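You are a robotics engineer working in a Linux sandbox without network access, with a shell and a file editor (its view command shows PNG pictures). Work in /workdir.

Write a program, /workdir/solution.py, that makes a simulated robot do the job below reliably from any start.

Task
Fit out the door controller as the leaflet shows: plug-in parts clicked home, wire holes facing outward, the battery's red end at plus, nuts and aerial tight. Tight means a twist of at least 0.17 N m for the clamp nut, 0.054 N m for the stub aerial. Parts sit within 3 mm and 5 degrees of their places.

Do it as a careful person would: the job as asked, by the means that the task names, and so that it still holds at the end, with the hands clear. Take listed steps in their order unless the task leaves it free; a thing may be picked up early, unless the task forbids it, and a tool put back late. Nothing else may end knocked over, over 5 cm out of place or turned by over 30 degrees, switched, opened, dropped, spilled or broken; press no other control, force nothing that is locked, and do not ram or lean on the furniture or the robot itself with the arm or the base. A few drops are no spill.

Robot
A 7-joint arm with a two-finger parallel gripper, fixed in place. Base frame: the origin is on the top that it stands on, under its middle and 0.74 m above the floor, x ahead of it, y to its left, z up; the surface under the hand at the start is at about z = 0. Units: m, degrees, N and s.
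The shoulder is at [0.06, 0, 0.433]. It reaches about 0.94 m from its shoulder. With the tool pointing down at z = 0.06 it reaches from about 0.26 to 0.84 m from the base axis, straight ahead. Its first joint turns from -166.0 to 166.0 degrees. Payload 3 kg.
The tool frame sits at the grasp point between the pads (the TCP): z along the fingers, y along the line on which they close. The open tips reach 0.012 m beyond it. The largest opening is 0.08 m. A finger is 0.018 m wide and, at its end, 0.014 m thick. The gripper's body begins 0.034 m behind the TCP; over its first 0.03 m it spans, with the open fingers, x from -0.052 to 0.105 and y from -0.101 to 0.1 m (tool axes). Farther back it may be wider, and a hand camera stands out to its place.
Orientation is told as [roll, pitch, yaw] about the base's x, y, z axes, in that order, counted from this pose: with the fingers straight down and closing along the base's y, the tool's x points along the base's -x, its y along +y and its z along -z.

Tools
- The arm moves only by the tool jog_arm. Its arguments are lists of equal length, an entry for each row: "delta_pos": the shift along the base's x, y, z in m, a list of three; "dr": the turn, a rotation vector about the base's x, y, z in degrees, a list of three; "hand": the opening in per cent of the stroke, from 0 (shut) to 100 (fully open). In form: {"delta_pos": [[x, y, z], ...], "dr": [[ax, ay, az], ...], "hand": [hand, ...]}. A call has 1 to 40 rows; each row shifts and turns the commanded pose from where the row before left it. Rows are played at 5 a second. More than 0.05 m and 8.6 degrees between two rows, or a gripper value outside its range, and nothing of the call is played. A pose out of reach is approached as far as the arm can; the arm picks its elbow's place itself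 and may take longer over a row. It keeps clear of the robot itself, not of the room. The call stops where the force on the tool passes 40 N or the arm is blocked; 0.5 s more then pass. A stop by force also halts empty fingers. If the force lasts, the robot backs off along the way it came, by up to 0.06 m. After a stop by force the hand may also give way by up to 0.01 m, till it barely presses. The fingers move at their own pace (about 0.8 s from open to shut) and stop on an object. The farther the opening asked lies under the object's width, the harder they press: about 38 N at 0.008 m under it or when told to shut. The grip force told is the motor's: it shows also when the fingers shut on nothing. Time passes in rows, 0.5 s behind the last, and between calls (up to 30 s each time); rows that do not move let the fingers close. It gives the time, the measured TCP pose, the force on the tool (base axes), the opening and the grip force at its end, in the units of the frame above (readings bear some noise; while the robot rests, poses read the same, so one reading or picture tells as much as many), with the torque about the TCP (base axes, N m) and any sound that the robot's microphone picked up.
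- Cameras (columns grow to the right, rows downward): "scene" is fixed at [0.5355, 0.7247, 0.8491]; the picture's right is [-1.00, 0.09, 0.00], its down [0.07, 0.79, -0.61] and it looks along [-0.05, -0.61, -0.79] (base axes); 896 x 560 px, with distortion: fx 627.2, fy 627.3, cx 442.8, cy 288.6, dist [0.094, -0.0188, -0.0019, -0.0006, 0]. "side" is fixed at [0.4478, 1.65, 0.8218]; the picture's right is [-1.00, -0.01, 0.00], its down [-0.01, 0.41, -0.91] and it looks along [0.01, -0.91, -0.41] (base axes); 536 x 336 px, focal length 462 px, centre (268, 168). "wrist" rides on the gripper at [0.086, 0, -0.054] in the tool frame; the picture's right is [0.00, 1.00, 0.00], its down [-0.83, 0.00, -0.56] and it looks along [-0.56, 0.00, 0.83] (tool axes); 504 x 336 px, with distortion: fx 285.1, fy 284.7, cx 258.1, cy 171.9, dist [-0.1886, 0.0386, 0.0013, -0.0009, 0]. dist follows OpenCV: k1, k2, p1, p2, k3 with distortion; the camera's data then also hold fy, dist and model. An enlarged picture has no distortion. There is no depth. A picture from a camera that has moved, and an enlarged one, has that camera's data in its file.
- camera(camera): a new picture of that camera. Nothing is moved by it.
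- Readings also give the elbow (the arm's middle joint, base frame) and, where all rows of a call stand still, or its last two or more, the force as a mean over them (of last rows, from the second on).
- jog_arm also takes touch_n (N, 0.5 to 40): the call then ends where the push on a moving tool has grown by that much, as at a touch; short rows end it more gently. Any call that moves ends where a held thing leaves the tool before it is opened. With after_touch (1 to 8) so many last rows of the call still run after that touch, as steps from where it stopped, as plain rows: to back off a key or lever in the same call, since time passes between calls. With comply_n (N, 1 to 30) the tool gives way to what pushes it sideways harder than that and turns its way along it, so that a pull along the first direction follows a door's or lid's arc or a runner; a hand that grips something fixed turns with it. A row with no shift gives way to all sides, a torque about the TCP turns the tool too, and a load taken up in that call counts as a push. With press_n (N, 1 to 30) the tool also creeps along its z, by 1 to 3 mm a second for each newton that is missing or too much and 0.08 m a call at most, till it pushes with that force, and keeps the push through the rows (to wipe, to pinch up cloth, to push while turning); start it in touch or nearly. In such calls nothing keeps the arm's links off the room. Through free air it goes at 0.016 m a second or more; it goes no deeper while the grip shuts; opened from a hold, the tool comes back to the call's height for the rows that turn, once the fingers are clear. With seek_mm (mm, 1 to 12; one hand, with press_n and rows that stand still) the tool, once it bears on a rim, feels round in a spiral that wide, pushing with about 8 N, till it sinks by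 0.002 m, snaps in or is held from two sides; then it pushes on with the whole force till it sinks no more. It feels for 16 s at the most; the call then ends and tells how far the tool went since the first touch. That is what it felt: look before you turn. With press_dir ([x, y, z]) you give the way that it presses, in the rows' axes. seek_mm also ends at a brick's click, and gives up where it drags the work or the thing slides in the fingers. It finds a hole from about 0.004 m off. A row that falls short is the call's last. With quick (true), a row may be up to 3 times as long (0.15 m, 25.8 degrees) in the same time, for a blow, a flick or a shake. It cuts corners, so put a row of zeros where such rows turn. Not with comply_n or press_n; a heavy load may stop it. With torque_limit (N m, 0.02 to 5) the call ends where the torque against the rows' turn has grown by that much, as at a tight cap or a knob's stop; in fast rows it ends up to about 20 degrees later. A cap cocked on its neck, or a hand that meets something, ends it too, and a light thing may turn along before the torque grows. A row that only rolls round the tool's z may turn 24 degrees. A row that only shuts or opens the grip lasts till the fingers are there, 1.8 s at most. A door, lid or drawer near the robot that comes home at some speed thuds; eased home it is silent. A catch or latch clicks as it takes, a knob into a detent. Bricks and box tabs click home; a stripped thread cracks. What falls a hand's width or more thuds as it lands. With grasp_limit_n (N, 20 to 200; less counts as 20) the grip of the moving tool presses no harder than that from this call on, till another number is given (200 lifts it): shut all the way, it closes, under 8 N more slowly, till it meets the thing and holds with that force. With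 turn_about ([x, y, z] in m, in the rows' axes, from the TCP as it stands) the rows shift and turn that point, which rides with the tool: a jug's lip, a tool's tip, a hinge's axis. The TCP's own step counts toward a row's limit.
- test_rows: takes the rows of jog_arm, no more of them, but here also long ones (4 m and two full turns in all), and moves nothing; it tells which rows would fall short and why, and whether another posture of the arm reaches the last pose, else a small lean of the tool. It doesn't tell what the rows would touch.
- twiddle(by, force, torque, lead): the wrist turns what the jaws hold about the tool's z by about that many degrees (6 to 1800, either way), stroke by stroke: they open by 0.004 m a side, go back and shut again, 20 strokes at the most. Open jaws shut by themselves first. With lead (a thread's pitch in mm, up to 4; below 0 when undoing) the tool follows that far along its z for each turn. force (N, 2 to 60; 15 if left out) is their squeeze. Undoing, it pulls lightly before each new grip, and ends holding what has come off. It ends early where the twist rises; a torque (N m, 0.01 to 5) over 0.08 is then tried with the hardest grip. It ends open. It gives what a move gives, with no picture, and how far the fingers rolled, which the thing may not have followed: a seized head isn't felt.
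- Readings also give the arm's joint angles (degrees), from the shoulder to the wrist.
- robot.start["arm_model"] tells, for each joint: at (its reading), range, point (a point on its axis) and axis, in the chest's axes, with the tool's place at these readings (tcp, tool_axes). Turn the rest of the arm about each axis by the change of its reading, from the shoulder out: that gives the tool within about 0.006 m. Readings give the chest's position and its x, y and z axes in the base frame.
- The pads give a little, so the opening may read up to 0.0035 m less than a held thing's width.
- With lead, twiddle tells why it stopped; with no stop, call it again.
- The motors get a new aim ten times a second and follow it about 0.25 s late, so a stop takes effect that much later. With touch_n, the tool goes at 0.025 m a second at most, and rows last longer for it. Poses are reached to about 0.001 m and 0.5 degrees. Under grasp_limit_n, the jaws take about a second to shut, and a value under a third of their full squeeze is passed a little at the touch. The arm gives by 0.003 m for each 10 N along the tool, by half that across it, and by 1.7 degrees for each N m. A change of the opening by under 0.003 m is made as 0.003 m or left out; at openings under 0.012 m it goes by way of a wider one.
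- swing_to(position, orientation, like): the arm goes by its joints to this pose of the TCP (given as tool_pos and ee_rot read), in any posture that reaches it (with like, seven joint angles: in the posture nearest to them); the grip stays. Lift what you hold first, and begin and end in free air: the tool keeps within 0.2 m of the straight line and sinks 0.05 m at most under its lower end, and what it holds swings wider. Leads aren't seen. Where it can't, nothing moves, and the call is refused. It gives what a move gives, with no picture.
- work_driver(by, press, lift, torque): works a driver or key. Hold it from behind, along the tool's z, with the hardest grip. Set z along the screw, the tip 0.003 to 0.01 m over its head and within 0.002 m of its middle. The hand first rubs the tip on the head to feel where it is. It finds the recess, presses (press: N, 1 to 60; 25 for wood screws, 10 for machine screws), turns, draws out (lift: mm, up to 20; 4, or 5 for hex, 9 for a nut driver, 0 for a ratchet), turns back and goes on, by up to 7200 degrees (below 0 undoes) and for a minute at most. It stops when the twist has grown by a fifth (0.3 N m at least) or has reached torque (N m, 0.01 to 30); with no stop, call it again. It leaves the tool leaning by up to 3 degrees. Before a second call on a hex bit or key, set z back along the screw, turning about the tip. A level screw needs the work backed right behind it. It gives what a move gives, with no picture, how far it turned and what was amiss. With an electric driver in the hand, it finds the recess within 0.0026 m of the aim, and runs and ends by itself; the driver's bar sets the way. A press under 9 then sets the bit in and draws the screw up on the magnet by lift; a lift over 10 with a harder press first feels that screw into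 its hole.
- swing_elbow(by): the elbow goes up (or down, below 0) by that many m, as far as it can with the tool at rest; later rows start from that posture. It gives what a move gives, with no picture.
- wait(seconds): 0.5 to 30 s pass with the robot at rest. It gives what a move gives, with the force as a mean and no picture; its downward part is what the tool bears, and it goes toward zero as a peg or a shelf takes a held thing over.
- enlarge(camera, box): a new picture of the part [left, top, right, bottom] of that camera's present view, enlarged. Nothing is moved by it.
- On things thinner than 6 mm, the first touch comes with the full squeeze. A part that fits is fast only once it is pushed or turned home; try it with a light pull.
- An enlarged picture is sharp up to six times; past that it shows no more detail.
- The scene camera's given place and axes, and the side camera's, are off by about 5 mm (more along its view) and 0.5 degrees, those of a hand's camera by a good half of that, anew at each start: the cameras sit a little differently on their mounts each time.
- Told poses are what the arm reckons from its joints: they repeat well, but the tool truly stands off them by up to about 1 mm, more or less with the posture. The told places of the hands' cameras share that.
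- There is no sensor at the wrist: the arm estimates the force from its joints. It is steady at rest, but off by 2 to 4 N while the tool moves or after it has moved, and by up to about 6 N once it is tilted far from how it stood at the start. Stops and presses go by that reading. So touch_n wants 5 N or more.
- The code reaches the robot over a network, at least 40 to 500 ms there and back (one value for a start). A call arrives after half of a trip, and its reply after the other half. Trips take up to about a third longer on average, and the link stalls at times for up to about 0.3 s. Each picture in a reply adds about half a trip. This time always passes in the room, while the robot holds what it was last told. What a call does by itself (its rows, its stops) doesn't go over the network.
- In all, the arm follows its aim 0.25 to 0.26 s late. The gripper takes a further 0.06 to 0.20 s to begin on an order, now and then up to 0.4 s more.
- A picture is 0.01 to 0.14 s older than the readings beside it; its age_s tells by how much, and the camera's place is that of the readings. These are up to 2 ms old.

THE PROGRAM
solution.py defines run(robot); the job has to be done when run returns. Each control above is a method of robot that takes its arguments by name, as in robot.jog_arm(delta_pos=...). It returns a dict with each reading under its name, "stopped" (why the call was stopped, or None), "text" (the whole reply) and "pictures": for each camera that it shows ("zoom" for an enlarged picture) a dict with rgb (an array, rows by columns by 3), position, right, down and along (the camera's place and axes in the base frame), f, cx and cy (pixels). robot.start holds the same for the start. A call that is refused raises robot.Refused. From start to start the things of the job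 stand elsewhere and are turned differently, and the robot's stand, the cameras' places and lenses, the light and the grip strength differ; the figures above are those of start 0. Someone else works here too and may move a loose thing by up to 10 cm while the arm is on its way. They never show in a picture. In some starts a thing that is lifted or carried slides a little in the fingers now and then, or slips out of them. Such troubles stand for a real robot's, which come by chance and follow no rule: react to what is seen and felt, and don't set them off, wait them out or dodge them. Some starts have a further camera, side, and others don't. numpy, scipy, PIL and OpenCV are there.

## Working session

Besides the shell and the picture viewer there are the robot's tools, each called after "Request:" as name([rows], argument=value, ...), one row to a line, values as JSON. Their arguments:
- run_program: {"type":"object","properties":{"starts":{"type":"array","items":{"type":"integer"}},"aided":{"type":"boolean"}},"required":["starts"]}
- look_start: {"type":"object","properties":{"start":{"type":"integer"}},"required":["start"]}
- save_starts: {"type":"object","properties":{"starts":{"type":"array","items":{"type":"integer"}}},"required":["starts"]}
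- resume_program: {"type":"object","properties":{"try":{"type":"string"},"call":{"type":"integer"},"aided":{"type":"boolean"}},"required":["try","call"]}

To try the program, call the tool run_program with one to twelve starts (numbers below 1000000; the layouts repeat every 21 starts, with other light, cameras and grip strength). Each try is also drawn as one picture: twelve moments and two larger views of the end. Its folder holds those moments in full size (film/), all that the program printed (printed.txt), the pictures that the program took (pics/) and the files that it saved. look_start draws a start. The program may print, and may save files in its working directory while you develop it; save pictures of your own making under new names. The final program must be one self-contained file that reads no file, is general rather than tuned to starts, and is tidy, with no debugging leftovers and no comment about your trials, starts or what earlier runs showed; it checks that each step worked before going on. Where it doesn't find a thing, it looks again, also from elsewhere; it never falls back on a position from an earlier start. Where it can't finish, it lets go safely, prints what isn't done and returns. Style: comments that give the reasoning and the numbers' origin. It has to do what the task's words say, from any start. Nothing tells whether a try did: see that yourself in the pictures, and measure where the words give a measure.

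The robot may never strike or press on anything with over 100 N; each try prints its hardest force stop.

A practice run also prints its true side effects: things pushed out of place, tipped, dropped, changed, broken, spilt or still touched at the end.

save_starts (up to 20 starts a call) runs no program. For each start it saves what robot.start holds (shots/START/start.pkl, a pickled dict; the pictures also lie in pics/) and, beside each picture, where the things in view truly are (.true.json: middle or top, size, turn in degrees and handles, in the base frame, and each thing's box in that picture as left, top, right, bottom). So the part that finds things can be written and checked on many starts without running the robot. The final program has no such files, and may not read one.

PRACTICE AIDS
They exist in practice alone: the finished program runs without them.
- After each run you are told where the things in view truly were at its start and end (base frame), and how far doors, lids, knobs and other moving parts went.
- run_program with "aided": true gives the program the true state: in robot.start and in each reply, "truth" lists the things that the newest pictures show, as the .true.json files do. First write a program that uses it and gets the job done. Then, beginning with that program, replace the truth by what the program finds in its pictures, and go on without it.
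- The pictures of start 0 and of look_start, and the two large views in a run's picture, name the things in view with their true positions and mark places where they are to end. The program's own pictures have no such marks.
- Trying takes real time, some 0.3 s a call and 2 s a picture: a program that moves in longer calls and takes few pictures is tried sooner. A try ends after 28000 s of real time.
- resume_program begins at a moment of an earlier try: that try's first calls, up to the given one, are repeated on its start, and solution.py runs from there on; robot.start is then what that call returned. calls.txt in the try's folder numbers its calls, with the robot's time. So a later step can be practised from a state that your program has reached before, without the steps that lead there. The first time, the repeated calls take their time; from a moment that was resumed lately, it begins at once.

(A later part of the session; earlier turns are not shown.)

```bash
cd /workdir; cat src/a_geometry.py src/b_models.py
```

```text
import collections
import functools
import itertools

import cv2
import numpy as np
from scipy import ndimage
from scipy.sparse.csgraph import dijkstra
from scipy.spatial import ConvexHull, cKDTree
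from scipy.spatial.transform import Rotation

MM = 0.001
X, Y, Z = np.eye(3)


# ---------------------------------------------------------------- poses (4 x 4, metres)

def turn(axis, degrees):
    return Rotation.from_rotvec(np.radians(degrees) * np.asarray(axis, float)).as_matrix()


def pose(p=(0, 0, 0), R=None):
    T = np.eye(4)
    T[:3, 3] = p
    if R is not None:
        T[:3, :3] = R
    return T


def inv(T):
    return pose(-T[:3, :3].T @ T[:3, 3], T[:3, :3].T)


def apply(T, points):
    return np.asarray(points) @ T[:3, :3].T + T[:3, 3]


def place(T, points):
    """The same points under each of an array of poses."""
    return points @ np.swapaxes(T[..., :3, :3], -1, -2) + T[..., None, :3, 3]


def shifted(T, d):
    T = T.copy()
    T[..., :3, 3] += d
    return T


def nudged(T, step):
    """T shifted by step[:3] and turned about its own origin by the rotation vector step[3:]."""
    return pose(T[:3, 3] + step[:3], Rotation.from_rotvec(step[3:]).as_matrix() @ T[:3, :3])


def difference(A, B):
    """The step that nudges B into A."""
    return np.r_[A[:3, 3] - B[:3, 3], Rotation.from_matrix(A[:3, :3] @ B[:3, :3].T).as_rotvec()]


def apart(A, B):
    """Distance (m) and angle (degrees) between two poses."""
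    d = difference(A, B)
    return np.linalg.norm(d[:3]), np.degrees(np.linalg.norm(d[3:]))


def unit(v):
    return v / np.maximum(np.linalg.norm(v, axis=-1, keepdims=True), 1e-12)


# ---------------------------------------------------------------- shapes made of convex pieces

# Each paint's red, green and blue as the camera shows them from above, relative to the kit board's.
COLOURS = {'board': (1, 1, 1), 'mat': (0.53, 0.71, 0.63), 'pcb': (0.3, 0.55, 0.36), 'dark': (0.42, 0.43, 0.47),
           'black': (0.29, 0.29, 0.3), 'steel': (0.82, 0.85, 0.88), 'tin': (1.08, 1.1, 1.17), 'white': (1.2, 1.2, 1.23),
           'grey': (0.76, 0.78, 0.84), 'red': (0.97, 0.33, 0.35), 'purple': (0.57, 0.4, 0.8), 'blue': (0.37, 0.56, 1.05),
           'navy': (0.28, 0.36, 0.65), 'green': (0.42, 0.88, 0.54), 'orange': (1.19, 0.63, 0.34), 'yellow': (1.2, 1.0, 0.3),
           'brass': (0.93, 0.73, 0.25)}
PAINTS = list(COLOURS)
CORNERS = np.array(list(itertools.product((-1.0, 1.0), repeat=3)))


class Piece:
    """A convex solid of one paint, given by its corners in mm."""

    def __init__(self, corners, paint):
        self.paint = paint
        hull = ConvexHull(corners)
        _, first, face = np.unique(hull.equations.round(5) + 0.0, axis=0, return_index=True, return_inverse=True)
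        face = face.ravel()
        self.corners = np.asarray(corners)[hull.vertices] * MM
        self.planes = hull.equations[first] * [1, 1, 1, MM]
        self.low, self.high = self.corners.min(0), self.corners.max(0)
        pairs = [(i, k, j) for i, near in enumerate(hull.neighbors) for k, j in enumerate(near) if face[i] < face[j]]
        self.edges = np.array([hull.points[np.delete(hull.simplices[i], k)] for i, k, _ in pairs]) * MM
        self.sides = np.array([self.planes[[face[i], face[j]], :3] for i, _, j in pairs])
        self.triangles, self.normals = hull.points[hull.simplices] * MM, hull.equations[:, :3]

    def depth(self, points):
        """How far points lie inside (negative outside)."""
        return -(points @ self.planes[:, :3].T + self.planes[:, 3]).max(-1)

    def rim(self, spacing):
        """Points along all edges and across all faces, at most `spacing` apart."""
        points = [self.corners]
        for a, b, c in self.triangles:
            n = int(np.ceil(2 * max(np.linalg.norm([b - a, c - a, c - b], axis=1)) / spacing))
            u, v = np.triu_indices(n + 1)
            points.append(a + np.outer(u / n, b - a) + np.outer(1 - v / n, c - a))
        points = np.vstack(points)
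        _, first = np.unique(np.round(points / (0.9 * spacing)), axis=0, return_index=True)
        return np.unique(np.vstack([self.corners, points[first]]), axis=0)


def box(x, y, size_x, size_y, z0, z1, paint, bevel=0.0):
    half = np.array([size_x, size_y, z1 - z0]) / 2
    corners = [CORNERS * (half - bevel * (1 - axis)) for axis in np.eye(3)] if bevel else [CORNERS * half]
    return Piece(np.vstack(corners) + [x, y, (z0 + z1) / 2], paint)


def lathe(x, y, profile, paint, sides=20):
    """A round piece from (radius, height) pairs."""
    a = np.arange(sides) * 2 * np.pi / sides
    rings = [np.c_[x + r * np.cos(a), y + r * np.sin(a), np.full(sides, z)] for r, z in profile]
    return Piece(np.vstack(rings), paint)


class Shape:
    """Pieces with their edges cut into short strokes that a picture's edges can be matched to."""

    def __init__(self, pieces, stroke=2.0 * MM):
        self.pieces = pieces
        self.corners = np.vstack([p.corners for p in pieces])
        self.low, self.high = self.corners.min(0), self.corners.max(0)
        self.middle, self.size = (self.low + self.high) / 2, self.high - self.low
        self.radius = np.linalg.norm(self.corners - self.middle, axis=1).max()
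        self.centres = np.array([(p.low + p.high) / 2 for p in pieces])
        self.radii = np.array([np.linalg.norm(p.high - p.low) / 2 for p in pieces])
        edges = np.vstack([p.edges for p in pieces])
        length = np.linalg.norm(edges[:, 1] - edges[:, 0], axis=1)
        count = np.where(length < 0.5 * MM, 0, np.ceil(length / stroke)).astype(int)
        edge = np.repeat(np.arange(len(edges)), count)
        share = (np.concatenate([np.arange(n) for n in count]) + 0.5) / count[edge]
        span = edges[edge, 1] - edges[edge, 0]
        self.points = edges[edge, 0] + share[:, None] * span
        self.strokes = span / count[edge, None]
        self.sides = np.vstack([p.sides for p in pieces])[edge]
        # Between the facets of a round piece there is no edge to see, except on its outline.
        self.sharp = (self.sides[:, 0] * self.sides[:, 1]).sum(1) < 0.85

    def skin(self):
        """About 500 evenly spread points of the outer surface: places, normals, paints and the area of each."""
        rng = np.random.default_rng(0)
        triangles, normals = np.vstack([p.triangles for p in self.pieces]), np.vstack([p.normals for p in self.pieces])
        owner = np.concatenate([np.full(len(p.normals), k) for k, p in enumerate(self.pieces)])
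        area = np.linalg.norm(np.cross(triangles[:, 1] - triangles[:, 0], triangles[:, 2] - triangles[:, 0]), axis=1) / 2
        i = np.searchsorted(np.cumsum(area), (np.arange(700) + 0.5) / 700 * area.sum())
        points = np.einsum('nk,nkc->nc', rng.dirichlet([1, 1, 1], len(i)), triangles[i])
        outer = np.all([p.depth(points + 0.02 * MM * normals[i]) < 0 for p in self.pieces], 0)
        paints = np.array([PAINTS.index(p.paint) for p in self.pieces])[owner[i]]
        return points[outer], normals[i][outer], paints[outer], area.sum() / 700

    def hides(self, points, eye):
        """Which points have one of the pieces between them and the eye."""
        out = np.zeros(len(points), bool)
        ray, far = unit(eye - points), np.linalg.norm(eye - points, axis=1, keepdims=True)
        # Only rays that pass through the ball round a piece need the exact test.
        along = self.centres @ ray.T - (points * ray).sum(1)
        squared = (self.centres ** 2).sum(1)[:, None] - 2 * self.centres @ points.T + (points ** 2).sum(1)
        close = squared - np.maximum(along, 0) ** 2 < self.radii[:, None] ** 2
        for k in np.flatnonzero(close.any(1)):
            i, planes = np.flatnonzero(close[k] & ~out), self.pieces[k].planes
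            rate = ray[i] @ planes[:, :3].T + 1e-12
            t = -(points[i] @ planes[:, :3].T + planes[:, 3] + 0.03 * MM) / rate
            out[i] = np.where(rate < 0, t, 0).max(1).clip(0) < np.minimum(np.where(rate > 0, t, 9), far[i]).min(1)
        return out

    def unhidden(self, points, i, T, view, blockers):
        """Those of the indices i whose points, on this shape at T, the view shows."""
        i = i[view.shows(apply(T, points[i]))]
        for shape, U in ((self, T), *blockers, *view.blockers):
            i = i[~shape.hides(apply(inv(U) @ T, points[i]), apply(inv(U), view.eye))]
        return i

    def visible(self, T, view, blockers=()):
        """Indices of the strokes in sight."""
        facing = np.einsum('nkc,nc->nk', self.sides, unit(apply(inv(T), view.eye) - self.points)) > 0.02
        return self.unhidden(self.points, np.flatnonzero((facing[:, 0] != facing[:, 1]) | (facing[:, 0] & self.sharp)), T, view, blockers)


def pocket(x, y, inner_x, inner_y, wall, z0, z1, lead, paint):
    """Four walls round a hollow, their inner top edges cut back by `lead` to guide a part in."""
    section = [(0, z0), (wall, z0), (wall, z1), (lead, z1), (0, z1 - lead)]
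    walls = []
    for s in (-1, 1):
        walls.append([(x + e * (inner_x / 2 + wall), y + s * (inner_y / 2 + d), z) for e in (-1, 1) for d, z in section])
        walls.append([(x + s * (inner_x / 2 + d), y + e * inner_y / 2, z) for e in (-1, 1) for d, z in section])
    return [Piece(np.array(w, float), paint) for w in walls]


# ---------------------------------------------------------------- what the things look like
#
# All sizes are in mm, measured from enlarged pictures. A part's origin is the middle of its underside, z up.
# The board's frame has its origin on the table under the middle of the chassis, x along the board towards the
# battery tray and y towards the leaflet; "outward" for the wire holes is -y, and the tray's plus label is at +y.

BOARD_TOP, PLATE_TOP, PCB_TOP, BATTERY_TOP = 8.0, 12.0, 19.6, 52.0
HALF_TURN, FLIP = pose(R=turn(Z, 180)), pose(np.array([0, 0, 10]) * MM, turn(X, 180))


class Kind:
    """One sort of part: its shape, how it can be held and how it is fixed.

    grips lists the axes that the jaws may close along, each with the block that they take (size x, size y, from z,
    to z); on a round part that is a narrow strip, since a pad touches it along a line.
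    same lists the turns that leave the part as it was; rests lists the directions that can point up when it lies still.
    """

    def __init__(self, name, pieces, paint, fixing, grips, same, rests):
        self.name, self.shape, self.paint, self.fixing = name, Shape(pieces), paint, fixing
        self.grips, self.same, self.rests = grips, same, rests
        self.pale = np.ptp(COLOURS[paint]) < 0.1


def both_ways(*block):
    return [(X, block), (Y, block)]


def plug(paint, ways):
    pieces = [box(0, 0, 7.5 * ways, 16, 8.4, 24.4, paint, 1), box(0, 0, 7.5 * ways, 9, 0, 8.4, paint, 1)]
    for x in 7.5 * (np.arange(ways) - (ways - 1) / 2):
        pieces += [box(x, -8, 5.7, 0.4, 11.3, 19.5, 'black'), lathe(x, 2.1, [(2.1, 24.4), (2.1, 25.05)], 'tin', 12)]
    return Kind(f'{paint} plug', pieces, paint, 'click', both_ways(7.5 * ways, 16, 8.4, 24.4), [pose()], (Z, Y, -Y, X, -X, -Z))


def fuse(paint):
    pieces = [box(0, 0, 19, 6.1, 8, 21, paint, 1)] + [box(x, 0, 4.6, 1.4, 0, 8, 'tin', 0.3) for x in (-4.65, 4.65)]
    return Kind(f'{paint} fuse', pieces, paint, 'click', both_ways(19, 6.1, 8, 21), TWO_WAYS, (Z, Y, X, -Z))


TWO_WAYS = [pose(), HALF_TURN]
ALL_ROUND = [pose(R=turn(Z, a)) for a in range(0, 360, 15)]
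RED_FUSE, PURPLE_FUSE = fuse('red'), fuse('purple')
GREY_PLUG, BLUE_PLUG, GREEN_PLUG, ORANGE_PLUG = plug('grey', 5), plug('blue', 3), plug('green', 4), plug('orange', 2)
RELAY = Kind('relay', [box(0, 0, 28, 21, 0, 8, 'black', 1), box(0, 0, 28, 21, 8, 32, 'yellow', 1)],
             'yellow', 'click', both_ways(28, 21, 8, 32), TWO_WAYS, (Z, Y, X, -Z))
RADIO = Kind('radio module',
             [box(0, 0, 34, 12, 0, 8, 'black', 1), box(0, 0, 40, 26, 8, 9.6, 'red', 0.3), box(0, 0, 38, 25, 9.6, 18.7, 'tin', 1)],
             'tin', 'click', both_ways(40, 26, 8, 18.7), TWO_WAYS, (Z, -Z, Y, X))
CARD = Kind('speech card',
            [box(0, 0, 44, 1.6, 0, 31.6, 'navy', 0.55)] + [box(x, 0, 16.2, 5.2, 12.4, 26.8, 'black', 0.7) for x in (-10.4, 10.4)],
            'navy', 'click', [(Y, (37, 5.2, 12.4, 26.8)), (X, (44, 1.6, 15, 30))], TWO_WAYS, (Z, Y))
BATTERY = Kind('battery',
               [box(0, 0, 43, 97, 0, 46, 'black', 1), box(0, 0, 43, 97, 46, BATTERY_TOP, 'black', 1),
                box(0, 36, 34, 20, 52, 52.2, 'red'), box(0, -36, 34, 20, 52, 52.2, 'grey')]
               + [box(0, y, 6, 10, 52, 55, 'tin', 0.5) for y in (-36, 36)],
               'black', 'lay', [(X, (43, 97, 0, BATTERY_TOP))], [pose()], (Z, X, -X))
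CLAMP = Kind('battery clamp',
             [box(0, 0, 90, 20, 0, 10, 'white')] + [lathe(x, 0, [(3.75, -0.05), (3.75, 10.05)], 'black', 16) for x in (-35, 35)],
             'white', 'lay', [(Y, (90, 20, 0, 10))], TWO_WAYS + [FLIP, FLIP @ HALF_TURN], (Z, Y))
NUT = Kind('clamp nut', [lathe(0, 0, [(11.6, 5), (11.6, 15.5)], 'brass', 24), lathe(0, 0, [(7, 0), (7, 5)], 'brass', 24),
                         lathe(0, 0, [(3.2, -0.05), (3.2, 0)], 'black', 16)],
           'brass', 'screw', [(X, (23.2, 6, 5, 15.5))], ALL_ROUND, (Z, Y, -Z))
AERIAL = Kind('stub aerial',
              [lathe(0, 0, [(7, 0), (7, 10)], 'brass', 24), lathe(0, 0, [(7, 10), (7, 30), (4.6, 37)], 'black', 24),
               lathe(0, 0, [(4.6, 37), (4.6, 61.4), (3, 65)], 'black', 24)],
              'black', 'screw', [(X, (9.2, 6, 37, 62))], ALL_ROUND, (Z, Y))

# The leaflet's steps in their order: the part, where its origin ends up, and how far above that it first meets its seat.
STEPS = [(RED_FUSE, (18, -8, PCB_TOP), 7.7), (PURPLE_FUSE, (-20, -8, PCB_TOP), 7.7),
         (GREY_PLUG, (13.25, -56, PCB_TOP), 7.8), (BLUE_PLUG, (-35.75, -56, PCB_TOP), 7.8),
         (GREEN_PLUG, (-81, -56, PCB_TOP), 7.8), (ORANGE_PLUG, (-122.5, -56, PCB_TOP), 7.8),
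         (RELAY, (-114, -8, PCB_TOP), 6.6), (RELAY, (-68, -8, PCB_TOP), 6.6),
         (RADIO, (-43, 50, PCB_TOP), 7.8), (CARD, (-105, 50, PCB_TOP), 7.7),
         (BATTERY, (90, 0, PLATE_TOP), 14.0), (CLAMP, (90, 0, PLATE_TOP + BATTERY_TOP), 20.0),
         (NUT, (55, 0, 74.0), 10.0), (NUT, (125, 0, 74.0), 10.0), (AERIAL, (17, 52, 25.7), 7.3)]


def chassis_pieces():
    pieces = [box(0, 0, 280, 160, BOARD_TOP, PLATE_TOP, 'steel'), box(-48, 0, 176, 146, 18, PCB_TOP, 'pcb')]
    pieces += [box(0, y, 280, 2, PLATE_TOP, 18, 'steel') for y in (-79, 79)]
    # The print on the circuit board: chips with their white outlines, fixing holes, and the fuses' colour marks.
    for x, y, side in ((-90, 22, 13), (-30, 19, 9), (-55, -34, 7), (0, -32, 7)):
        pieces += [box(x, y, side + 2.3, side + 2.3, PCB_TOP, 19.65, 'white'), box(x, y, side, side, PCB_TOP, 19.7, 'black')]
    for x, y in itertools.product((-132, 36), (-69, 69)):
        pieces += [lathe(x, y, [(r, PCB_TOP), (r, z)], paint, 16) for r, z, paint in ((2.8, 19.65, 'brass'), (1.75, 19.7, 'black'))]
    pieces += [box(x, -17, 16.2, 4.2, PCB_TOP, 19.65, paint) for x, paint in ((-20, 'purple'), (18, 'red'))]
    pieces += [box(90, y, 30, 16, PLATE_TOP, 12.3, paint) for y, paint in ((64, 'red'), (-64, 'black'))]
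    # Each socket is 0.3 mm wider on every side than what goes into it.
    for x, y, size_x, size_y, wall, top, paint in (
            (-122.5, -56, 15.6, 9.6, 2.2, 27.4, 'orange'), (-81, -56, 30.6, 9.6, 2.2, 27.4, 'green'),
            (-35.75, -56, 23.1, 9.6, 2.2, 27.4, 'blue'), (13.25, -56, 38.1, 9.6, 2.2, 27.4, 'grey'),
            (-114, -8, 28.6, 21.6, 2.2, 26.2, 'black'), (-68, -8, 28.6, 21.6, 2.2, 26.2, 'black'),
            (-20, -8, 15.1, 2.3, 3.1, 27.3, 'black'), (18, -8, 15.1, 2.3, 3.1, 27.3, 'black'),
            (-105, 50, 44.6, 2.2, 3.2, 27.3, 'white'), (-43, 50, 34.6, 12.6, 2.2, 27.4, 'black')):
        pieces += pocket(x, y, size_x, size_y, wall, PCB_TOP, top, 1.0, paint)
    pieces += pocket(90, 0, 44.4, 98.4, 3, PLATE_TOP, 26, 2.0, 'black')
    pieces += [lathe(x, 0, [(3, PLATE_TOP), (3, 82.5), (1.7, 84)], 'steel') for x in (55, 125)]
    return pieces + [lathe(17, 52, [(5.6, PCB_TOP), (5.6, 25.7)], 'brass', 6), lathe(17, 52, [(2.9, 25.7), (2.9, 31.5), (1.7, 33)], 'brass')]


# The nests on the kit board: what belongs in each, its place, its inner size and the height of its rim.
NESTS = [(RELAY, -345, 95, 29.2, 22.2, 13.3), (RELAY, -270, 95, 29.2, 22.2, 13.3), (BLUE_PLUG, -345, 5, 23.7, 10.2, 13.3),
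         (ORANGE_PLUG, -260, 5, 16.2, 10.2, 13.3), (GREEN_PLUG, -345, -55, 31.2, 10.2, 13.3),
         (GREY_PLUG, -260, -55, 38.7, 10.2, 13.3), (RADIO, 200, 100, 35.2, 13.2, 13.3), (PURPLE_FUSE, -195, 5, 15.0, 2.2, 15.3),
         (RED_FUSE, -195, -55, 15.0, 2.2, 15.3), (CARD, -190, 95, 44.6, 2.2, 15.3)]


def board_pieces():
    """The kit board with its label, its empty nests and the stops at the chassis' corners."""
    pieces = [box(0, 20, 800, 270, 0, BOARD_TOP, 'board'), box(-347, -103.5, 96, 14, BOARD_TOP, 8.05, 'dark')]
    for _, x, y, size_x, size_y, top in NESTS:
        pieces += pocket(x, y, size_x, size_y, 3.2, BOARD_TOP, top, 0.3, 'dark')
    for sx, sy in itertools.product((-1, 1), repeat=2):
        pieces += [box(sx * 145, sy * 74, 8, 30, BOARD_TOP, 18, 'dark', 1), box(sx * 134, sy * 85, 30, 8, BOARD_TOP, 18, 'dark', 1)]
    return pieces


CHASSIS = Shape(chassis_pieces(), 3 * MM)
BOARD = Shape(board_pieces(), 3 * MM)
# A sheet that leans back on its foot; the origin is the middle of its lower edge.
LEAFLET = Shape([Piece(np.array([(x, y, z) for x in (-210, 210) for y, z in ((0, 0), (150, 265), (193, 0))], float), 'board')], 6 * MM)
# The slab that carries the arm, and the post on it (base frame).
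PEDESTAL = Shape([box(-26, 43, 347, 348, 70, 102, 'black'), lathe(-145, 160, [(45, 102), (45, 1200)], 'black', 8)], 20 * MM)

# The hand in the tool's frame. Camera axes are columns: right, down, along.
CAMERA = pose((0.086, 0, -0.054), np.array([[0, 1, 0], [-0.8264, 0, -0.5631], [-0.5631, 0, 0.8264]]).T)
HAND = Shape([Piece(np.array([(sx * x, sy * 102, z) for x, z in ((17, -34), (22, -64), (32, -100), (32, -126))
                              for sx in (-1, 1) for sy in (-1, 1)], float), 'white'),
              box(-41, 0, 22, 32, -80, -44, 'black'),
              Piece(11.8 * CORNERS @ CAMERA[:3, :3].T + [91.3, 0, -64.3], 'black'),
              Piece(np.vstack([5 * CORNERS + [85, 0, -68], 5 * CORNERS + [25, 0, -100]]), 'black')], 20 * MM)
# The finger on the +y side, its pad at y = 0.
FINGER = Shape([Piece(np.array([(s * x, y, z) for s in (-1, 1) for x, y, z in (
    (9, 0, 12), (9, 14, 12), (9, 0, -7), (10.5, 27, -26), (10.5, 27, -36), (10.5, 8, -36))], float), 'black')], 20 * MM)
HAND_SKIN = np.vstack([piece.rim(spacing * MM) for piece, spacing in zip(HAND.pieces, (14, 9, 9, 9))])
HAND_OUTLINE = np.vstack([HAND.pieces[0].rim(0.09), HAND.pieces[1].corners[::2], HAND.pieces[2].corners])
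FINGER_SKIN = FINGER.pieces[0].rim(4 * MM)


def fingers(opening, points):
    """Points of one finger, set on both fingers at this opening."""
    points = points + Y * opening / 2
    return np.vstack([points, points * [1, -1, 1]])
```

```bash
cd /workdir; cat src/c_vision.py src/d_kinematics.py src/e_room.py
```

```text
# ---------------------------------------------------------------- pictures and fitting shapes to them

class View:
    """An undistorted picture and the camera's pose (x right, y down, z along)."""

    def __init__(self, rgb, f, centre, T):
        self.rgb, self.f, self.centre, self.T = rgb, f, np.asarray(centre, float), T
        self.size = np.array(rgb.shape[1::-1])
        self.told, self.blockers, self._edges = T, [], None

    @property
    def eye(self):
        return self.T[:3, 3]

    def project(self, points):
        c = (np.asarray(points) - self.eye) @ self.T[:3, :3]
        return c[..., :2] / np.maximum(c[..., 2:], 1e-3) * self.f + self.centre

    def shows(self, points, border=2):
        uv = self.project(points)
        return ((uv >= border) & (uv <= self.size - 1 - border)).all(-1)

    def scale(self, point):
        """Pixels per metre at a point."""
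        return self.f / max((point - self.eye) @ self.T[:3, 2], 0.02)

    def rays(self, uv):
        xy = (np.asarray(uv, float) - self.centre) / self.f
        return np.concatenate([xy, np.ones_like(xy[..., :1])], -1) @ self.T[:3, :3].T

    def on_level(self, uv, z):
        ray = self.rays(uv)
        return self.eye + ray * (z - self.eye[2]) / ray[..., 2:]

    @property
    def edges(self):
        """Edge points to a fraction of a pixel: place, unit normal and a weight from 0 to 1."""
        if self._edges is None:
            smooth = cv2.GaussianBlur(self.rgb.astype(np.float32), (0, 0), 1.0)
            gx, gy = cv2.Sobel(smooth, -1, 1, 0, scale=0.125), cv2.Sobel(smooth, -1, 0, 1, scale=0.125)
            xx, yy, xy = (gx * gx).mean(2), (gy * gy).mean(2), (gx * gy).mean(2)
            strength = np.sqrt((xx + yy + np.hypot(xx - yy, 2 * xy)) / 2)
            # Grain sets the floor; soft shadows on bright ground stay under the part that grows with brightness.
            floor = 2.0 * np.percentile(strength[::3, ::3], 35) + 0.35 + 0.006 * smooth.mean(2)
            v, u = np.nonzero(strength[2:-2, 2:-2] > floor[2:-2, 2:-2])
            v, u = v + 2, u + 2
            angle = 0.5 * np.arctan2(2 * xy[v, u], xx[v, u] - yy[v, u])
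            n = np.c_[np.cos(angle), np.sin(angle)]
            here = strength[v, u]
            ahead, behind, far_ahead, far_behind = (
                ndimage.map_coordinates(strength, [v + s * n[:, 1], u + s * n[:, 0]], order=1) for s in (1, -1, 3, -3))
            # A shadow's slope is wide, an edge's narrow; and sharpening leaves faint echoes beside a strong edge.
            rise = here - np.minimum(far_ahead, far_behind)
            strongest = cv2.dilate(strength, np.ones((7, 7), np.uint8))[v, u]
            peak = (here > ahead) & (here >= behind) & (rise > 0.8 * floor[v, u]) & (here > 0.22 * strongest)
            offset = 0.5 * (ahead - behind) / np.maximum(2 * here - ahead - behind, 1e-6)
            place = np.c_[u, v] + offset[:, None] * n
            weight = 1 - 0.7 * floor[v, u] / np.maximum(rise, 1e-6)
            self._edges = place[peak], n[peak], weight[peak]
        return self._edges


def match(shape, T, view, index, sigma):
    """Shares the picture's edge points out among the strokes `index`, within about sigma (m).

    Gives per stroke the edge length found and its mean offset (both in m), and the
    derivative of that offset by a nudge of T.
    """
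    points, strokes = apply(T, shape.points[index]), shape.strokes[index] @ T[:3, :3].T
    uv = view.project(points)
    span = view.project(points + strokes / 2) - view.project(points - strokes / 2)
    length, along = np.linalg.norm(span, axis=1), unit(span)
    normal = along[:, ::-1] * [-1, 1]
    scale = view.scale(points.mean(0))
    s = max(sigma * scale, 0.6)
    place, n, weight = view.edges
    near = np.flatnonzero(((place > uv.min(0) - 3 * s - 9) & (place < uv.max(0) + 3 * s + 9)).all(1))
    every = int(np.clip(s / 1.5, 1, 5))
    near = near[::every]
    place, n, weight = place[near], n[near], weight[near] * every
    # The direction is searched together with the place, as a doubled angle since an edge has no sense.
    reach = length.max() / 2 + 3 * s

    def key(p, m):
        return np.c_[p, 0.9 * reach * (m[:, 0] ** 2 - m[:, 1] ** 2), 1.8 * reach * m[:, 0] * m[:, 1]]

    _, j = cKDTree(key(uv, normal)).query(key(place, n), k=5, distance_upper_bound=1.2 * reach)
    i, slot = np.nonzero(j < len(uv))
    j = j[i, slot]
    d = place[i] - uv[j]
    across, beyond = (d * normal[j]).sum(1), np.maximum(np.abs((d * along[j]).sum(1)) - length[j] / 2, 0)
    skew = (n[i] * along[j]).sum(1) / (0.12 + 0.1 * min(sigma / MM, 1.5))
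    fit = np.exp(-0.5 * ((across / s) ** 2 + (beyond / (0.5 * s)) ** 2 + skew ** 2))
    share = weight[i] * fit / (np.bincount(i, fit, len(place))[i] + 0.2)
    found = np.bincount(j, share, len(uv))
    offset = np.bincount(j, share * across, len(uv)) / np.maximum(found, 1e-9)
    c = (points - view.eye) @ view.T[:3, :3]
    pull = np.c_[normal, -(normal * c[:, :2]).sum(1) / c[:, 2]] * (view.f / scale / c[:, 2:]) @ view.T[:3, :3].T
    return found / scale, offset / scale, np.c_[pull, np.cross(points - T[:3, 3], pull)], length / scale


def evidence(shape, T, view, index, sigma):
    """The normal equations that one view gives for a nudge of T (sigma in mm)."""
    if len(index) < 4:
        return np.zeros((6, 6)), np.zeros(6)
    found, offset, J, length = match(shape, T, view, index, sigma * MM)
    # Each 4 mm of edge counts as one measurement that is good to sigma.
    weighted = J.T * np.minimum(found, 1.5 * length) / (4 * MM) / (sigma * MM) ** 2
    return weighted @ J, weighted @ offset


def belief(shift, tilt, yaw):
    """The information matrix of a pose known to `shift` mm, `tilt` degrees out of level and `yaw` degrees."""
    return np.diag(np.r_[np.full(3, shift * MM), np.radians([tilt, tilt, yaw])] ** -2.0)


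def refine(shape, T, views, sigmas, prior=None, blockers=()):
    """Moves the shape onto the edges in the views, from coarse to fine (sigmas in mm).

    prior is (pose, information matrix). Gives the pose and the information that the views hold on it.
    """
    info, seen_at, sight = np.zeros((6, 6)), None, None
    lever = np.repeat([1, shape.radius], 3)
    for sigma in sigmas:
        if seen_at is None or np.abs(difference(T, seen_at) * lever).max() > 1.2 * MM:
            sight, seen_at = [shape.visible(T, view, blockers) for view in views], T
        sums = [evidence(shape, T, view, index, sigma) for view, index in zip(views, sight)]
        info, pull = sum(s[0] for s in sums), sum(s[1] for s in sums)
        A = info + np.diag(lever / (4 * sigma * MM)) ** 2
        if prior is not None:
            A, pull = A + prior[1], pull + prior[1] @ difference(prior[0], T)
        T = nudged(T, np.linalg.solve(A, pull))
    return T, info


# ---------------------------------------------------------------- the arm's joints

# Link lengths of the arm (a Franka Panda), as the joint axes in robot.start["arm_model"] give them.
UPPER_ARM, FOREARM, ELBOW_OFFSET, WRIST_OFFSET, WRIST_TO_TCP = 0.316, 0.384, 0.0825, 0.088, 0.207
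BALL = 0.06
DOWN = np.diag([-1.0, 1.0, -1.0])


def spin(axis, degrees):
    """Rotation matrices about a coordinate axis (0, 1, 2) for an array of angles."""
    c, s = np.cos(np.radians(degrees)), np.sin(np.radians(degrees))
    R = np.zeros(np.shape(degrees) + (3, 3))
    i, j = (axis + 1) % 3, (axis + 2) % 3
    R[..., axis, axis], R[..., i, i], R[..., j, j], R[..., j, i], R[..., i, j] = 1, c, c, s, -s
    return R


class Joints:
    """Forward and inverse kinematics for arrays of postures (degrees, as the robot tells them)."""

    def __init__(self, start):
        model = start['arm_model']
        self.low, self.high = np.array(model['range'], float).T
        self.shoulder = np.add(start['chest position'], model['point'][1])

    def chain(self, q):
        """The TCP pose, and the centres of balls that cover the arm from the elbow (first five) to the flange."""
        q = np.moveaxis(np.asarray(q, float), -1, 0)
        upper = spin(2, q[0]) @ spin(1, q[1]) @ spin(2, q[2])
        elbow = self.shoulder + upper @ [ELBOW_OFFSET, 0, UPPER_ARM]
        lower = upper @ spin(1, q[3])
        wrist = elbow + lower @ [-ELBOW_OFFSET, 0, FOREARM]
        fore = lower @ spin(2, q[4])
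        last = fore @ spin(1, q[5])
        T = np.zeros(q.shape[1:] + (4, 4))
        T[..., :3, :3] = last @ spin(2, q[6])
        T[..., :3, 3] = wrist + last @ [-WRIST_OFFSET, 0, WRIST_TO_TCP]
        T[..., 3, 3] = 1
        balls = [elbow + lower @ d for d in ([0, 0.05, 0], [0, -0.05, 0], [-ELBOW_OFFSET, 0, 0.09], [-ELBOW_OFFSET, 0, 0.17])]
        balls += [wrist + fore @ d for d in ([0, 0.05, -0.11], [0, 0.07, 0], [0, 0, 0])]
        balls += [T[..., :3, 3] - d * T[..., :3, 2] for d in (0.235, 0.17)]
        return T, np.stack(balls, -2)

    def self_gap(self, q, T, balls):
        """How far wrist and hand stay from the robot's own column and shoulder, and the hand from the forearm."""
        hand = place(T, HAND_OUTLINE)
        points = np.concatenate([hand, balls[..., 4:, :]], -2) - self.shoulder
        radius = np.r_[np.zeros(len(HAND_OUTLINE)), np.full(balls.shape[-2] - 4, BALL)]
        # The column is 0.06 m in radius and widens to its foot; the shoulder sticks out 0.13 m to both sides.
        column = np.linalg.norm(points - Z * points[..., 2:].clip(-0.4, 0), axis=-1) - np.interp(points[..., 2], [-0.31, -0.18], [0.085, 0.062])
        axis = spin(2, q[..., 0])[..., None, :, 1]
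        centre = axis * (points * axis).sum(-1, keepdims=True).clip(-0.07, 0.07) + Z * points[..., 2:].clip(-0.04, 0)
        shoulder = np.linalg.norm(points - centre, axis=-1) - BALL
        forearm = np.linalg.norm(hand[..., None, :] - balls[..., None, 2:6, :], axis=-1) - BALL
        return np.minimum((np.minimum(column, shoulder) - radius).min(-1), forearm.min((-1, -2)))

    def legs(self, q0, q1):
        """Postures that cut the even run of the joints from q0 to q1 into pieces which swing_to takes directly."""
        share = np.linspace(0, 1, 17)[:, None]
        p = self.chain(q0 + share * (q1 - q0))[0][:, :3, 3]
        # It allows the tool 0.2 m off the straight line, and 0.05 m under its lower end.
        off_line = np.linalg.norm(p - p[0] - share * (p[-1] - p[0]), axis=1).max()
        if off_line < 0.14 and p[:, 2].min() > min(p[0, 2], p[-1, 2]) - 0.03 and np.abs(q1 - q0).max() < 130:
            return [q1]
        return self.legs(q0, (q0 + q1) / 2) + self.legs((q0 + q1) / 2, q1)

    def strain(self, q):
        """A cost that is low for natural postures, and high near a joint's end or a stretched elbow (27 degrees)."""
        spare = np.minimum(q - np.maximum(self.low, [-999, -999, -999, 27, -999, -999, -999]), self.high - q)
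        # An elbow out to the side or far back sweeps through room that the camera has not seen.
        astray = (np.sin(np.radians(q[..., 1])) * np.sin(np.radians(q[..., 2]))) ** 2 + (np.minimum(q[..., 1] + 35, 0) / 45) ** 2
        return (np.maximum(1 - spare / 18, 0) ** 2 + np.maximum(1 - spare / 5, 0)).sum(-1) + 0.5 * astray + 0.05 * (q[..., 2] / 90) ** 2 + 0.05 * (q[..., 4] / 90) ** 2

    def postures(self, T, step=10.0):
        """For n TCP poses, the postures (n, m, 7) that reach them, the last joint sampled; NaN where none does."""
        q7 = np.arange(self.low[6] + 4, self.high[6], step)
        last = T[:, None, :3, :3] @ spin(2, -q7)
        to_wrist = T[:, None, :3, 3] - last @ [-WRIST_OFFSET, 0, WRIST_TO_TCP] - self.shoulder
        a, b = np.hypot(UPPER_ARM, ELBOW_OFFSET), np.hypot(FOREARM, ELBOW_OFFSET)
        with np.errstate(invalid='ignore', divide='ignore'):
            # The elbow's angle follows from the distance between shoulder and wrist centre.
            q4 = (np.arccos(((to_wrist ** 2).sum(-1) - a * a - b * b) / (2 * a * b))
                  + np.arctan2(ELBOW_OFFSET, UPPER_ARM) + np.arctan2(ELBOW_OFFSET, FOREARM))
            # That same line, in the forearm's axes and in those of the last link, gives joints 5 and 6.
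            u = ELBOW_OFFSET * (np.cos(q4) - 1) - UPPER_ARM * np.sin(q4)
            w = ELBOW_OFFSET * np.sin(q4) + UPPER_ARM * np.cos(q4) + FOREARM
            seen = np.einsum('nmij,nmi->nmj', last, to_wrist)
            q5 = np.arcsin(-seen[..., 1] / u)
            q5 = np.concatenate([q5, np.where(q5 > 0, np.pi, -np.pi) - q5], 1)
            q4, u, w, seen, last = (np.concatenate([v, v], 1) for v in (q4, u, w, seen, last))
            q6 = np.arctan2(u * np.cos(q5), w) - np.arctan2(seen[..., 0], seen[..., 2])
            q4, q5, q6 = np.degrees([q4, q5, (q6 + np.pi / 2) % (2 * np.pi) - np.pi / 2])
            upper = last @ spin(1, -q6) @ spin(2, -q5) @ spin(1, -q4)
            q1, q2, q3 = np.degrees([np.arctan2(upper[..., 1, 2], upper[..., 0, 2]), np.arccos(upper[..., 2, 2]),
                                     np.arctan2(upper[..., 2, 1], -upper[..., 2, 0])])
            q = np.stack([q1, q2, q3, q4, q5, q6, np.broadcast_to(np.tile(q7, 2), q1.shape)], -1)
            # The shoulder reaches the same pose bent the other way.
            other = q * [1, -1, 1, 1, 1, 1, 1] - 180 * np.sign(q) * [1, 0, 1, 0, 0, 0, 0]
            q = np.concatenate([q, other], 1)
            q[~((q > self.low) & (q < self.high)).all(-1)] = np.nan
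        return q


# ---------------------------------------------------------------- what is in the hand's way

class Room:
    """The height of everything on the table, on a 1 mm grid round `centre`.

    A height map has no overhangs, so wherever the hand is free it can also rise straight up.
    """

    CELLS, UNIT = 1400, 0.1 * MM

    def __init__(self, joints, centre, things=(), heights=None, lid=0.0):
        self.joints, self.centre = joints, np.asarray(centre)[:2]
        self.origin = self.centre - self.CELLS * MM / 2
        self.heights = np.zeros((self.CELLS, self.CELLS), np.int16) if heights is None else heights.copy()
        self.spread = {0: self.heights}
        # The lid is the height of whatever may stand anywhere without being known.
        self.lid = lid
        for shape, T in things:
            for piece in shape.pieces:
                self.stamp(piece, T)

    def with_things(self, things, lid=0.0):
        return Room(self.joints, self.centre, things, self.heights, lid)

    def spots(self, every=1):
        """The middles of the cells, at their heights."""
        x, y = np.meshgrid(*(self.origin[:, None] + (np.arange(0, self.CELLS, every) + 0.5) * MM), indexing='ij')
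        return np.stack([x, y, self.heights[::every, ::every] * self.UNIT], -1)

    def stamp(self, piece, T):
        corners = (apply(T, piece.corners)[:, :2] - self.origin) / MM
        (i0, j0), (i1, j1) = np.clip([np.floor(corners.min(0)), np.ceil(corners.max(0))], 0, self.CELLS).astype(int)
        x, y = self.origin[0] + (np.arange(i0, i1)[:, None] + 0.5) * MM, self.origin[1] + (np.arange(j0, j1) + 0.5) * MM
        top, bottom = np.full((i1 - i0, j1 - j0), 2.0), np.full((i1 - i0, j1 - j0), -2.0)
        for a, b, c, d in piece.planes @ inv(T):
            level = -(a * x + b * y + d) / (c if abs(c) > 1e-6 else 1e-6)
            top, bottom = (np.minimum(top, level), bottom) if c > -1e-6 else (top, np.maximum(bottom, level))
        patch = self.heights[i0:i1, j0:j1]
        patch[:] = np.maximum(patch, np.where(top >= bottom, top / self.UNIT, 0))

    def height(self, points, margin=0):
        """The greatest height within `margin` mm of each point."""
        if margin not in self.spread:
            size = 2 * margin + 1
            disc = cv2.getStructuringElement(cv2.MORPH_ELLIPSE if margin < 9 else cv2.MORPH_RECT, (size, size))
            self.spread[margin] = cv2.dilate(self.heights, disc)
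        cell = ((points[..., :2] - self.origin) / MM).astype(np.int32).clip(0, self.CELLS - 1)
        return self.spread[margin][cell[..., 0], cell[..., 1]] * self.UNIT

    def gap(self, T, points, margin):
        """For each pose, how far the points carried by it stay above everything within `margin` mm of them."""
        batches = (place(T[i:i + 200], points) for i in range(0, len(T), 200))
        gaps = [(p[..., 2] - np.maximum(self.height(p, margin), self.lid)).min(-1) for p in batches]
        return np.concatenate(gaps) if gaps else np.zeros(0)

    def arm_gap(self, q):
        """How far the arm stays from the room and from itself."""
        if 'balls' not in self.spread:
            coarse = self.heights.reshape(self.CELLS // 10, 10, -1, 10).max((1, 3)) * self.UNIT
            distance = np.maximum(np.hypot(*np.mgrid[-8:9, -8:9]) * 0.01 - 0.02, 0)
            cap = np.sqrt(np.maximum(BALL ** 2 - distance ** 2, 0))
            self.spread['balls'] = ndimage.grey_dilation(coarse, footprint=distance <= BALL, structure=cap, mode='nearest')
        T, balls = self.joints.chain(q)
        cell = ((balls[..., :2] - self.origin) / 0.01).astype(int).clip(0, self.CELLS // 10 - 1)
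        above = (balls[..., 2] - np.maximum(self.spread['balls'][cell[..., 0], cell[..., 1]], self.lid + BALL)).min(-1)
        return np.minimum(above, self.joints.self_gap(q, T, balls))

    def postures(self, T, near, step):
        """Postures for each TCP pose, and their costs (infinite if not free); `near` favours short moves."""
        q = self.joints.postures(T, step)
        cost = np.nan_to_num(self.joints.strain(q), nan=np.inf)
        if near is not None:
            way = np.abs(q - near)
            cost = cost + np.nan_to_num(way.max(-1) / 250 + way.sum(-1) / 1500)
        # Where there are many poses, only the cheapest dozen of each are worth the test for collisions.
        order = np.argsort(cost, 1)[:, :max(12, 600 // max(len(T), 1))]
        q, cost = np.take_along_axis(q, order[..., None], 1), np.take_along_axis(cost, order, 1)
        real = np.isfinite(cost)
        gap = self.arm_gap(q[real])
        cost[real] += np.where(gap > 0.008, 0.5 * np.maximum(1 - gap / 0.035, 0), np.inf)
        return q, cost

    def reach(self, T, near=None, step=10.0):
        """The best posture for each TCP pose, and its cost."""
        q, cost = self.postures(T, near, step)
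        best = cost.argmin(1)
        return q[np.arange(len(T)), best], cost[np.arange(len(T)), best]

    def approach(self, T, height, near):
        """Up to three unlike postures, the best first, at a height over the TCP pose T, from which the arm can sink to it."""
        (low, high), cost = self.postures(np.array([T, shifted(T, Z * height)]), near, 3.0)
        change = np.nan_to_num(np.abs(high[:, None] - low).max(-1), nan=np.inf)
        total, found = cost[1] + np.where(change < 15 + 250 * height, cost[0] + change / 40, np.inf).min(1), []
        while len(found) < 3 and np.isfinite(total.min()):
            found.append(high[total.argmin()])
            total[np.abs(high - found[-1]).max(1) < 30] = np.inf
        return found

    def way_is_free(self, q0, q1, load):
        """Whether hand, load (points in the tool's frame) and arm stay clear while the joints run evenly from q0 to q1."""
        share = np.linspace(0, 1, int(np.abs(q1 - q0).max() / 1.5) + 3)[:, None]
        q = q0 + share * (q1 - q0)
        T = self.joints.chain(q)[0]
        # The ends may be as tight as they are; away from them the way has to be wide.
        from_end = np.minimum(np.abs(q - q0).max(1), np.abs(q - q1).max(1))
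        points, arm = np.vstack([HAND_SKIN, load]), self.arm_gap(q)
        tight, wide = self.gap(T[from_end <= 4], points, 4), self.gap(T[from_end > 4], points, 15)
        return ((tight > min(tight[0] - 0.002, 0.003)).all() and (wide > 0.02).all()
                and (arm > np.minimum(min(arm[0] - 0.002, 0) + 0.001 * from_end, 0.01)).all())

    def low_route(self, q0, q1, load):
        """Postures from q0 to q1 that keep the load low and over the table, in case it slips out; None if they are not free."""
        legs = int(np.abs(q1 - q0).max() / 30) + 1
        share = np.linspace(0, 1, 8 * legs + 1)[:, None]
        even = q0 + share * (q1 - q0)
        T = self.joints.chain(even)[0]
        # The hand turns as evenly running joints would turn it, but goes straight, only keeping its distance from the robot.
        line = (T[0, :3, 3] + share * (T[-1, :3, 3] - T[0, :3, 3]) - self.joints.shoulder)[:, :2]
        out = np.linalg.norm(line, axis=1)
        T[:, :2, 3] = self.joints.shoulder[:2] + line * np.maximum(min(out[0], out[-1], 0.38) / out, 1)[:, None]
        ends = T[[0, -1], 2, 3]
        T[:, 2, 3] = ndimage.maximum_filter1d(T[:, 2, 3] + 0.032 - self.gap(T, np.vstack([HAND_SKIN, load]), 15), 17)
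        found = self.joints.postures(T[::8], 2.0)
        way = found[np.arange(legs + 1), np.nan_to_num(((found - even[::8, None]) ** 2).sum(-1), nan=np.inf).argmin(1)]
        # Straight up at the start, or straight down at the end, only where that is more than a little.
        first, last = T[[0, -1], 2, 3] - ends < 0.012
        way = np.vstack([q0, way[int(first):legs + 1 - int(last)], q1])
        if np.isfinite(way).all() and all(np.abs(b - a).max() < 75 and self.way_is_free(a, b, load) for a, b in zip(way, way[1:])):
            return way[1:]
        return None

    def route(self, q0, q1, load):
        """The postures to swing through from q0 to q1: straight if that is free, else up, over and down."""
        nodes = [q0, q1]
        ends = self.joints.chain(np.array(nodes))[0]
        for rise in (0.05, 0.13, 0.25):
            for q, T in zip((q0, q1), ends):
                found, cost = self.reach(shifted(T, rise * Z)[None], q, 4.0)
                nodes += [found[0]] if np.isfinite(cost[0]) else []
        # Easy postures with the hand 0.4 m over the table, 0.42 m out, join whatever else cannot be joined.
        bearings = np.degrees(np.arctan2(*(ends[:, 1::-1, 3] - self.joints.shoulder[1::-1]).T))
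        nodes += [np.array([bearing, -15, 0, 140, 0, 55, roll]) for bearing, roll in
                  zip(np.linspace(*bearings, 3), np.linspace(q0[6], q1[6], 3))]
        # Postures strewn between the ends and those lead out of tight corners.
        rng = np.random.default_rng(0)
        share = rng.random((40, 7)) / 2 + rng.random((40, 1)) / 2
        strewn = np.vstack([q + share * (easy - q) for q, easy in ((q0, nodes[-3]), (q1, nodes[-1]))])
        gap = self.gap(self.joints.chain(strewn)[0], np.vstack([HAND_OUTLINE, load]), 15)
        nodes = np.vstack([nodes, strewn[(gap > 0.06) & (self.arm_gap(strewn) > 0.025)][::4]])
        seconds = 1 + np.abs(nodes[:, None] - nodes).max(-1) / 40
        free = {}
        while True:
            time, before = dijkstra(seconds, indices=0, return_predecessors=True)
            if not np.isfinite(time[1]):
                return None
            way = [1]
            while way[0] != 0:
                way.insert(0, before[way[0]])
            for a, b in zip(way, way[1:]):
                if (a, b) not in free:
                    free[a, b] = self.way_is_free(nodes[a], nodes[b], load)
                if not free[a, b]:
                    seconds[a, b] = np.inf
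                    break
            else:
                return nodes[way[1:]]

    def in_sight(self, eyes, points, clear=0.03):
        """Which eyes have a free line to which points (the two broadcast), not counting its last `clear` m."""
        way = eyes - points
        along = clear + np.linspace(0, 1, 30) ** 1.7 * (np.linalg.norm(way, axis=-1, keepdims=True) - clear)
        line = points[..., None, :] + unit(way)[..., None, :] * along[..., None]
        past_robot = np.linalg.norm(line[..., :2] - self.joints.shoulder[:2], axis=-1) > 0.09
        return ((line[..., 2] > self.height(line, 4)) & past_robot).all(-1)
```

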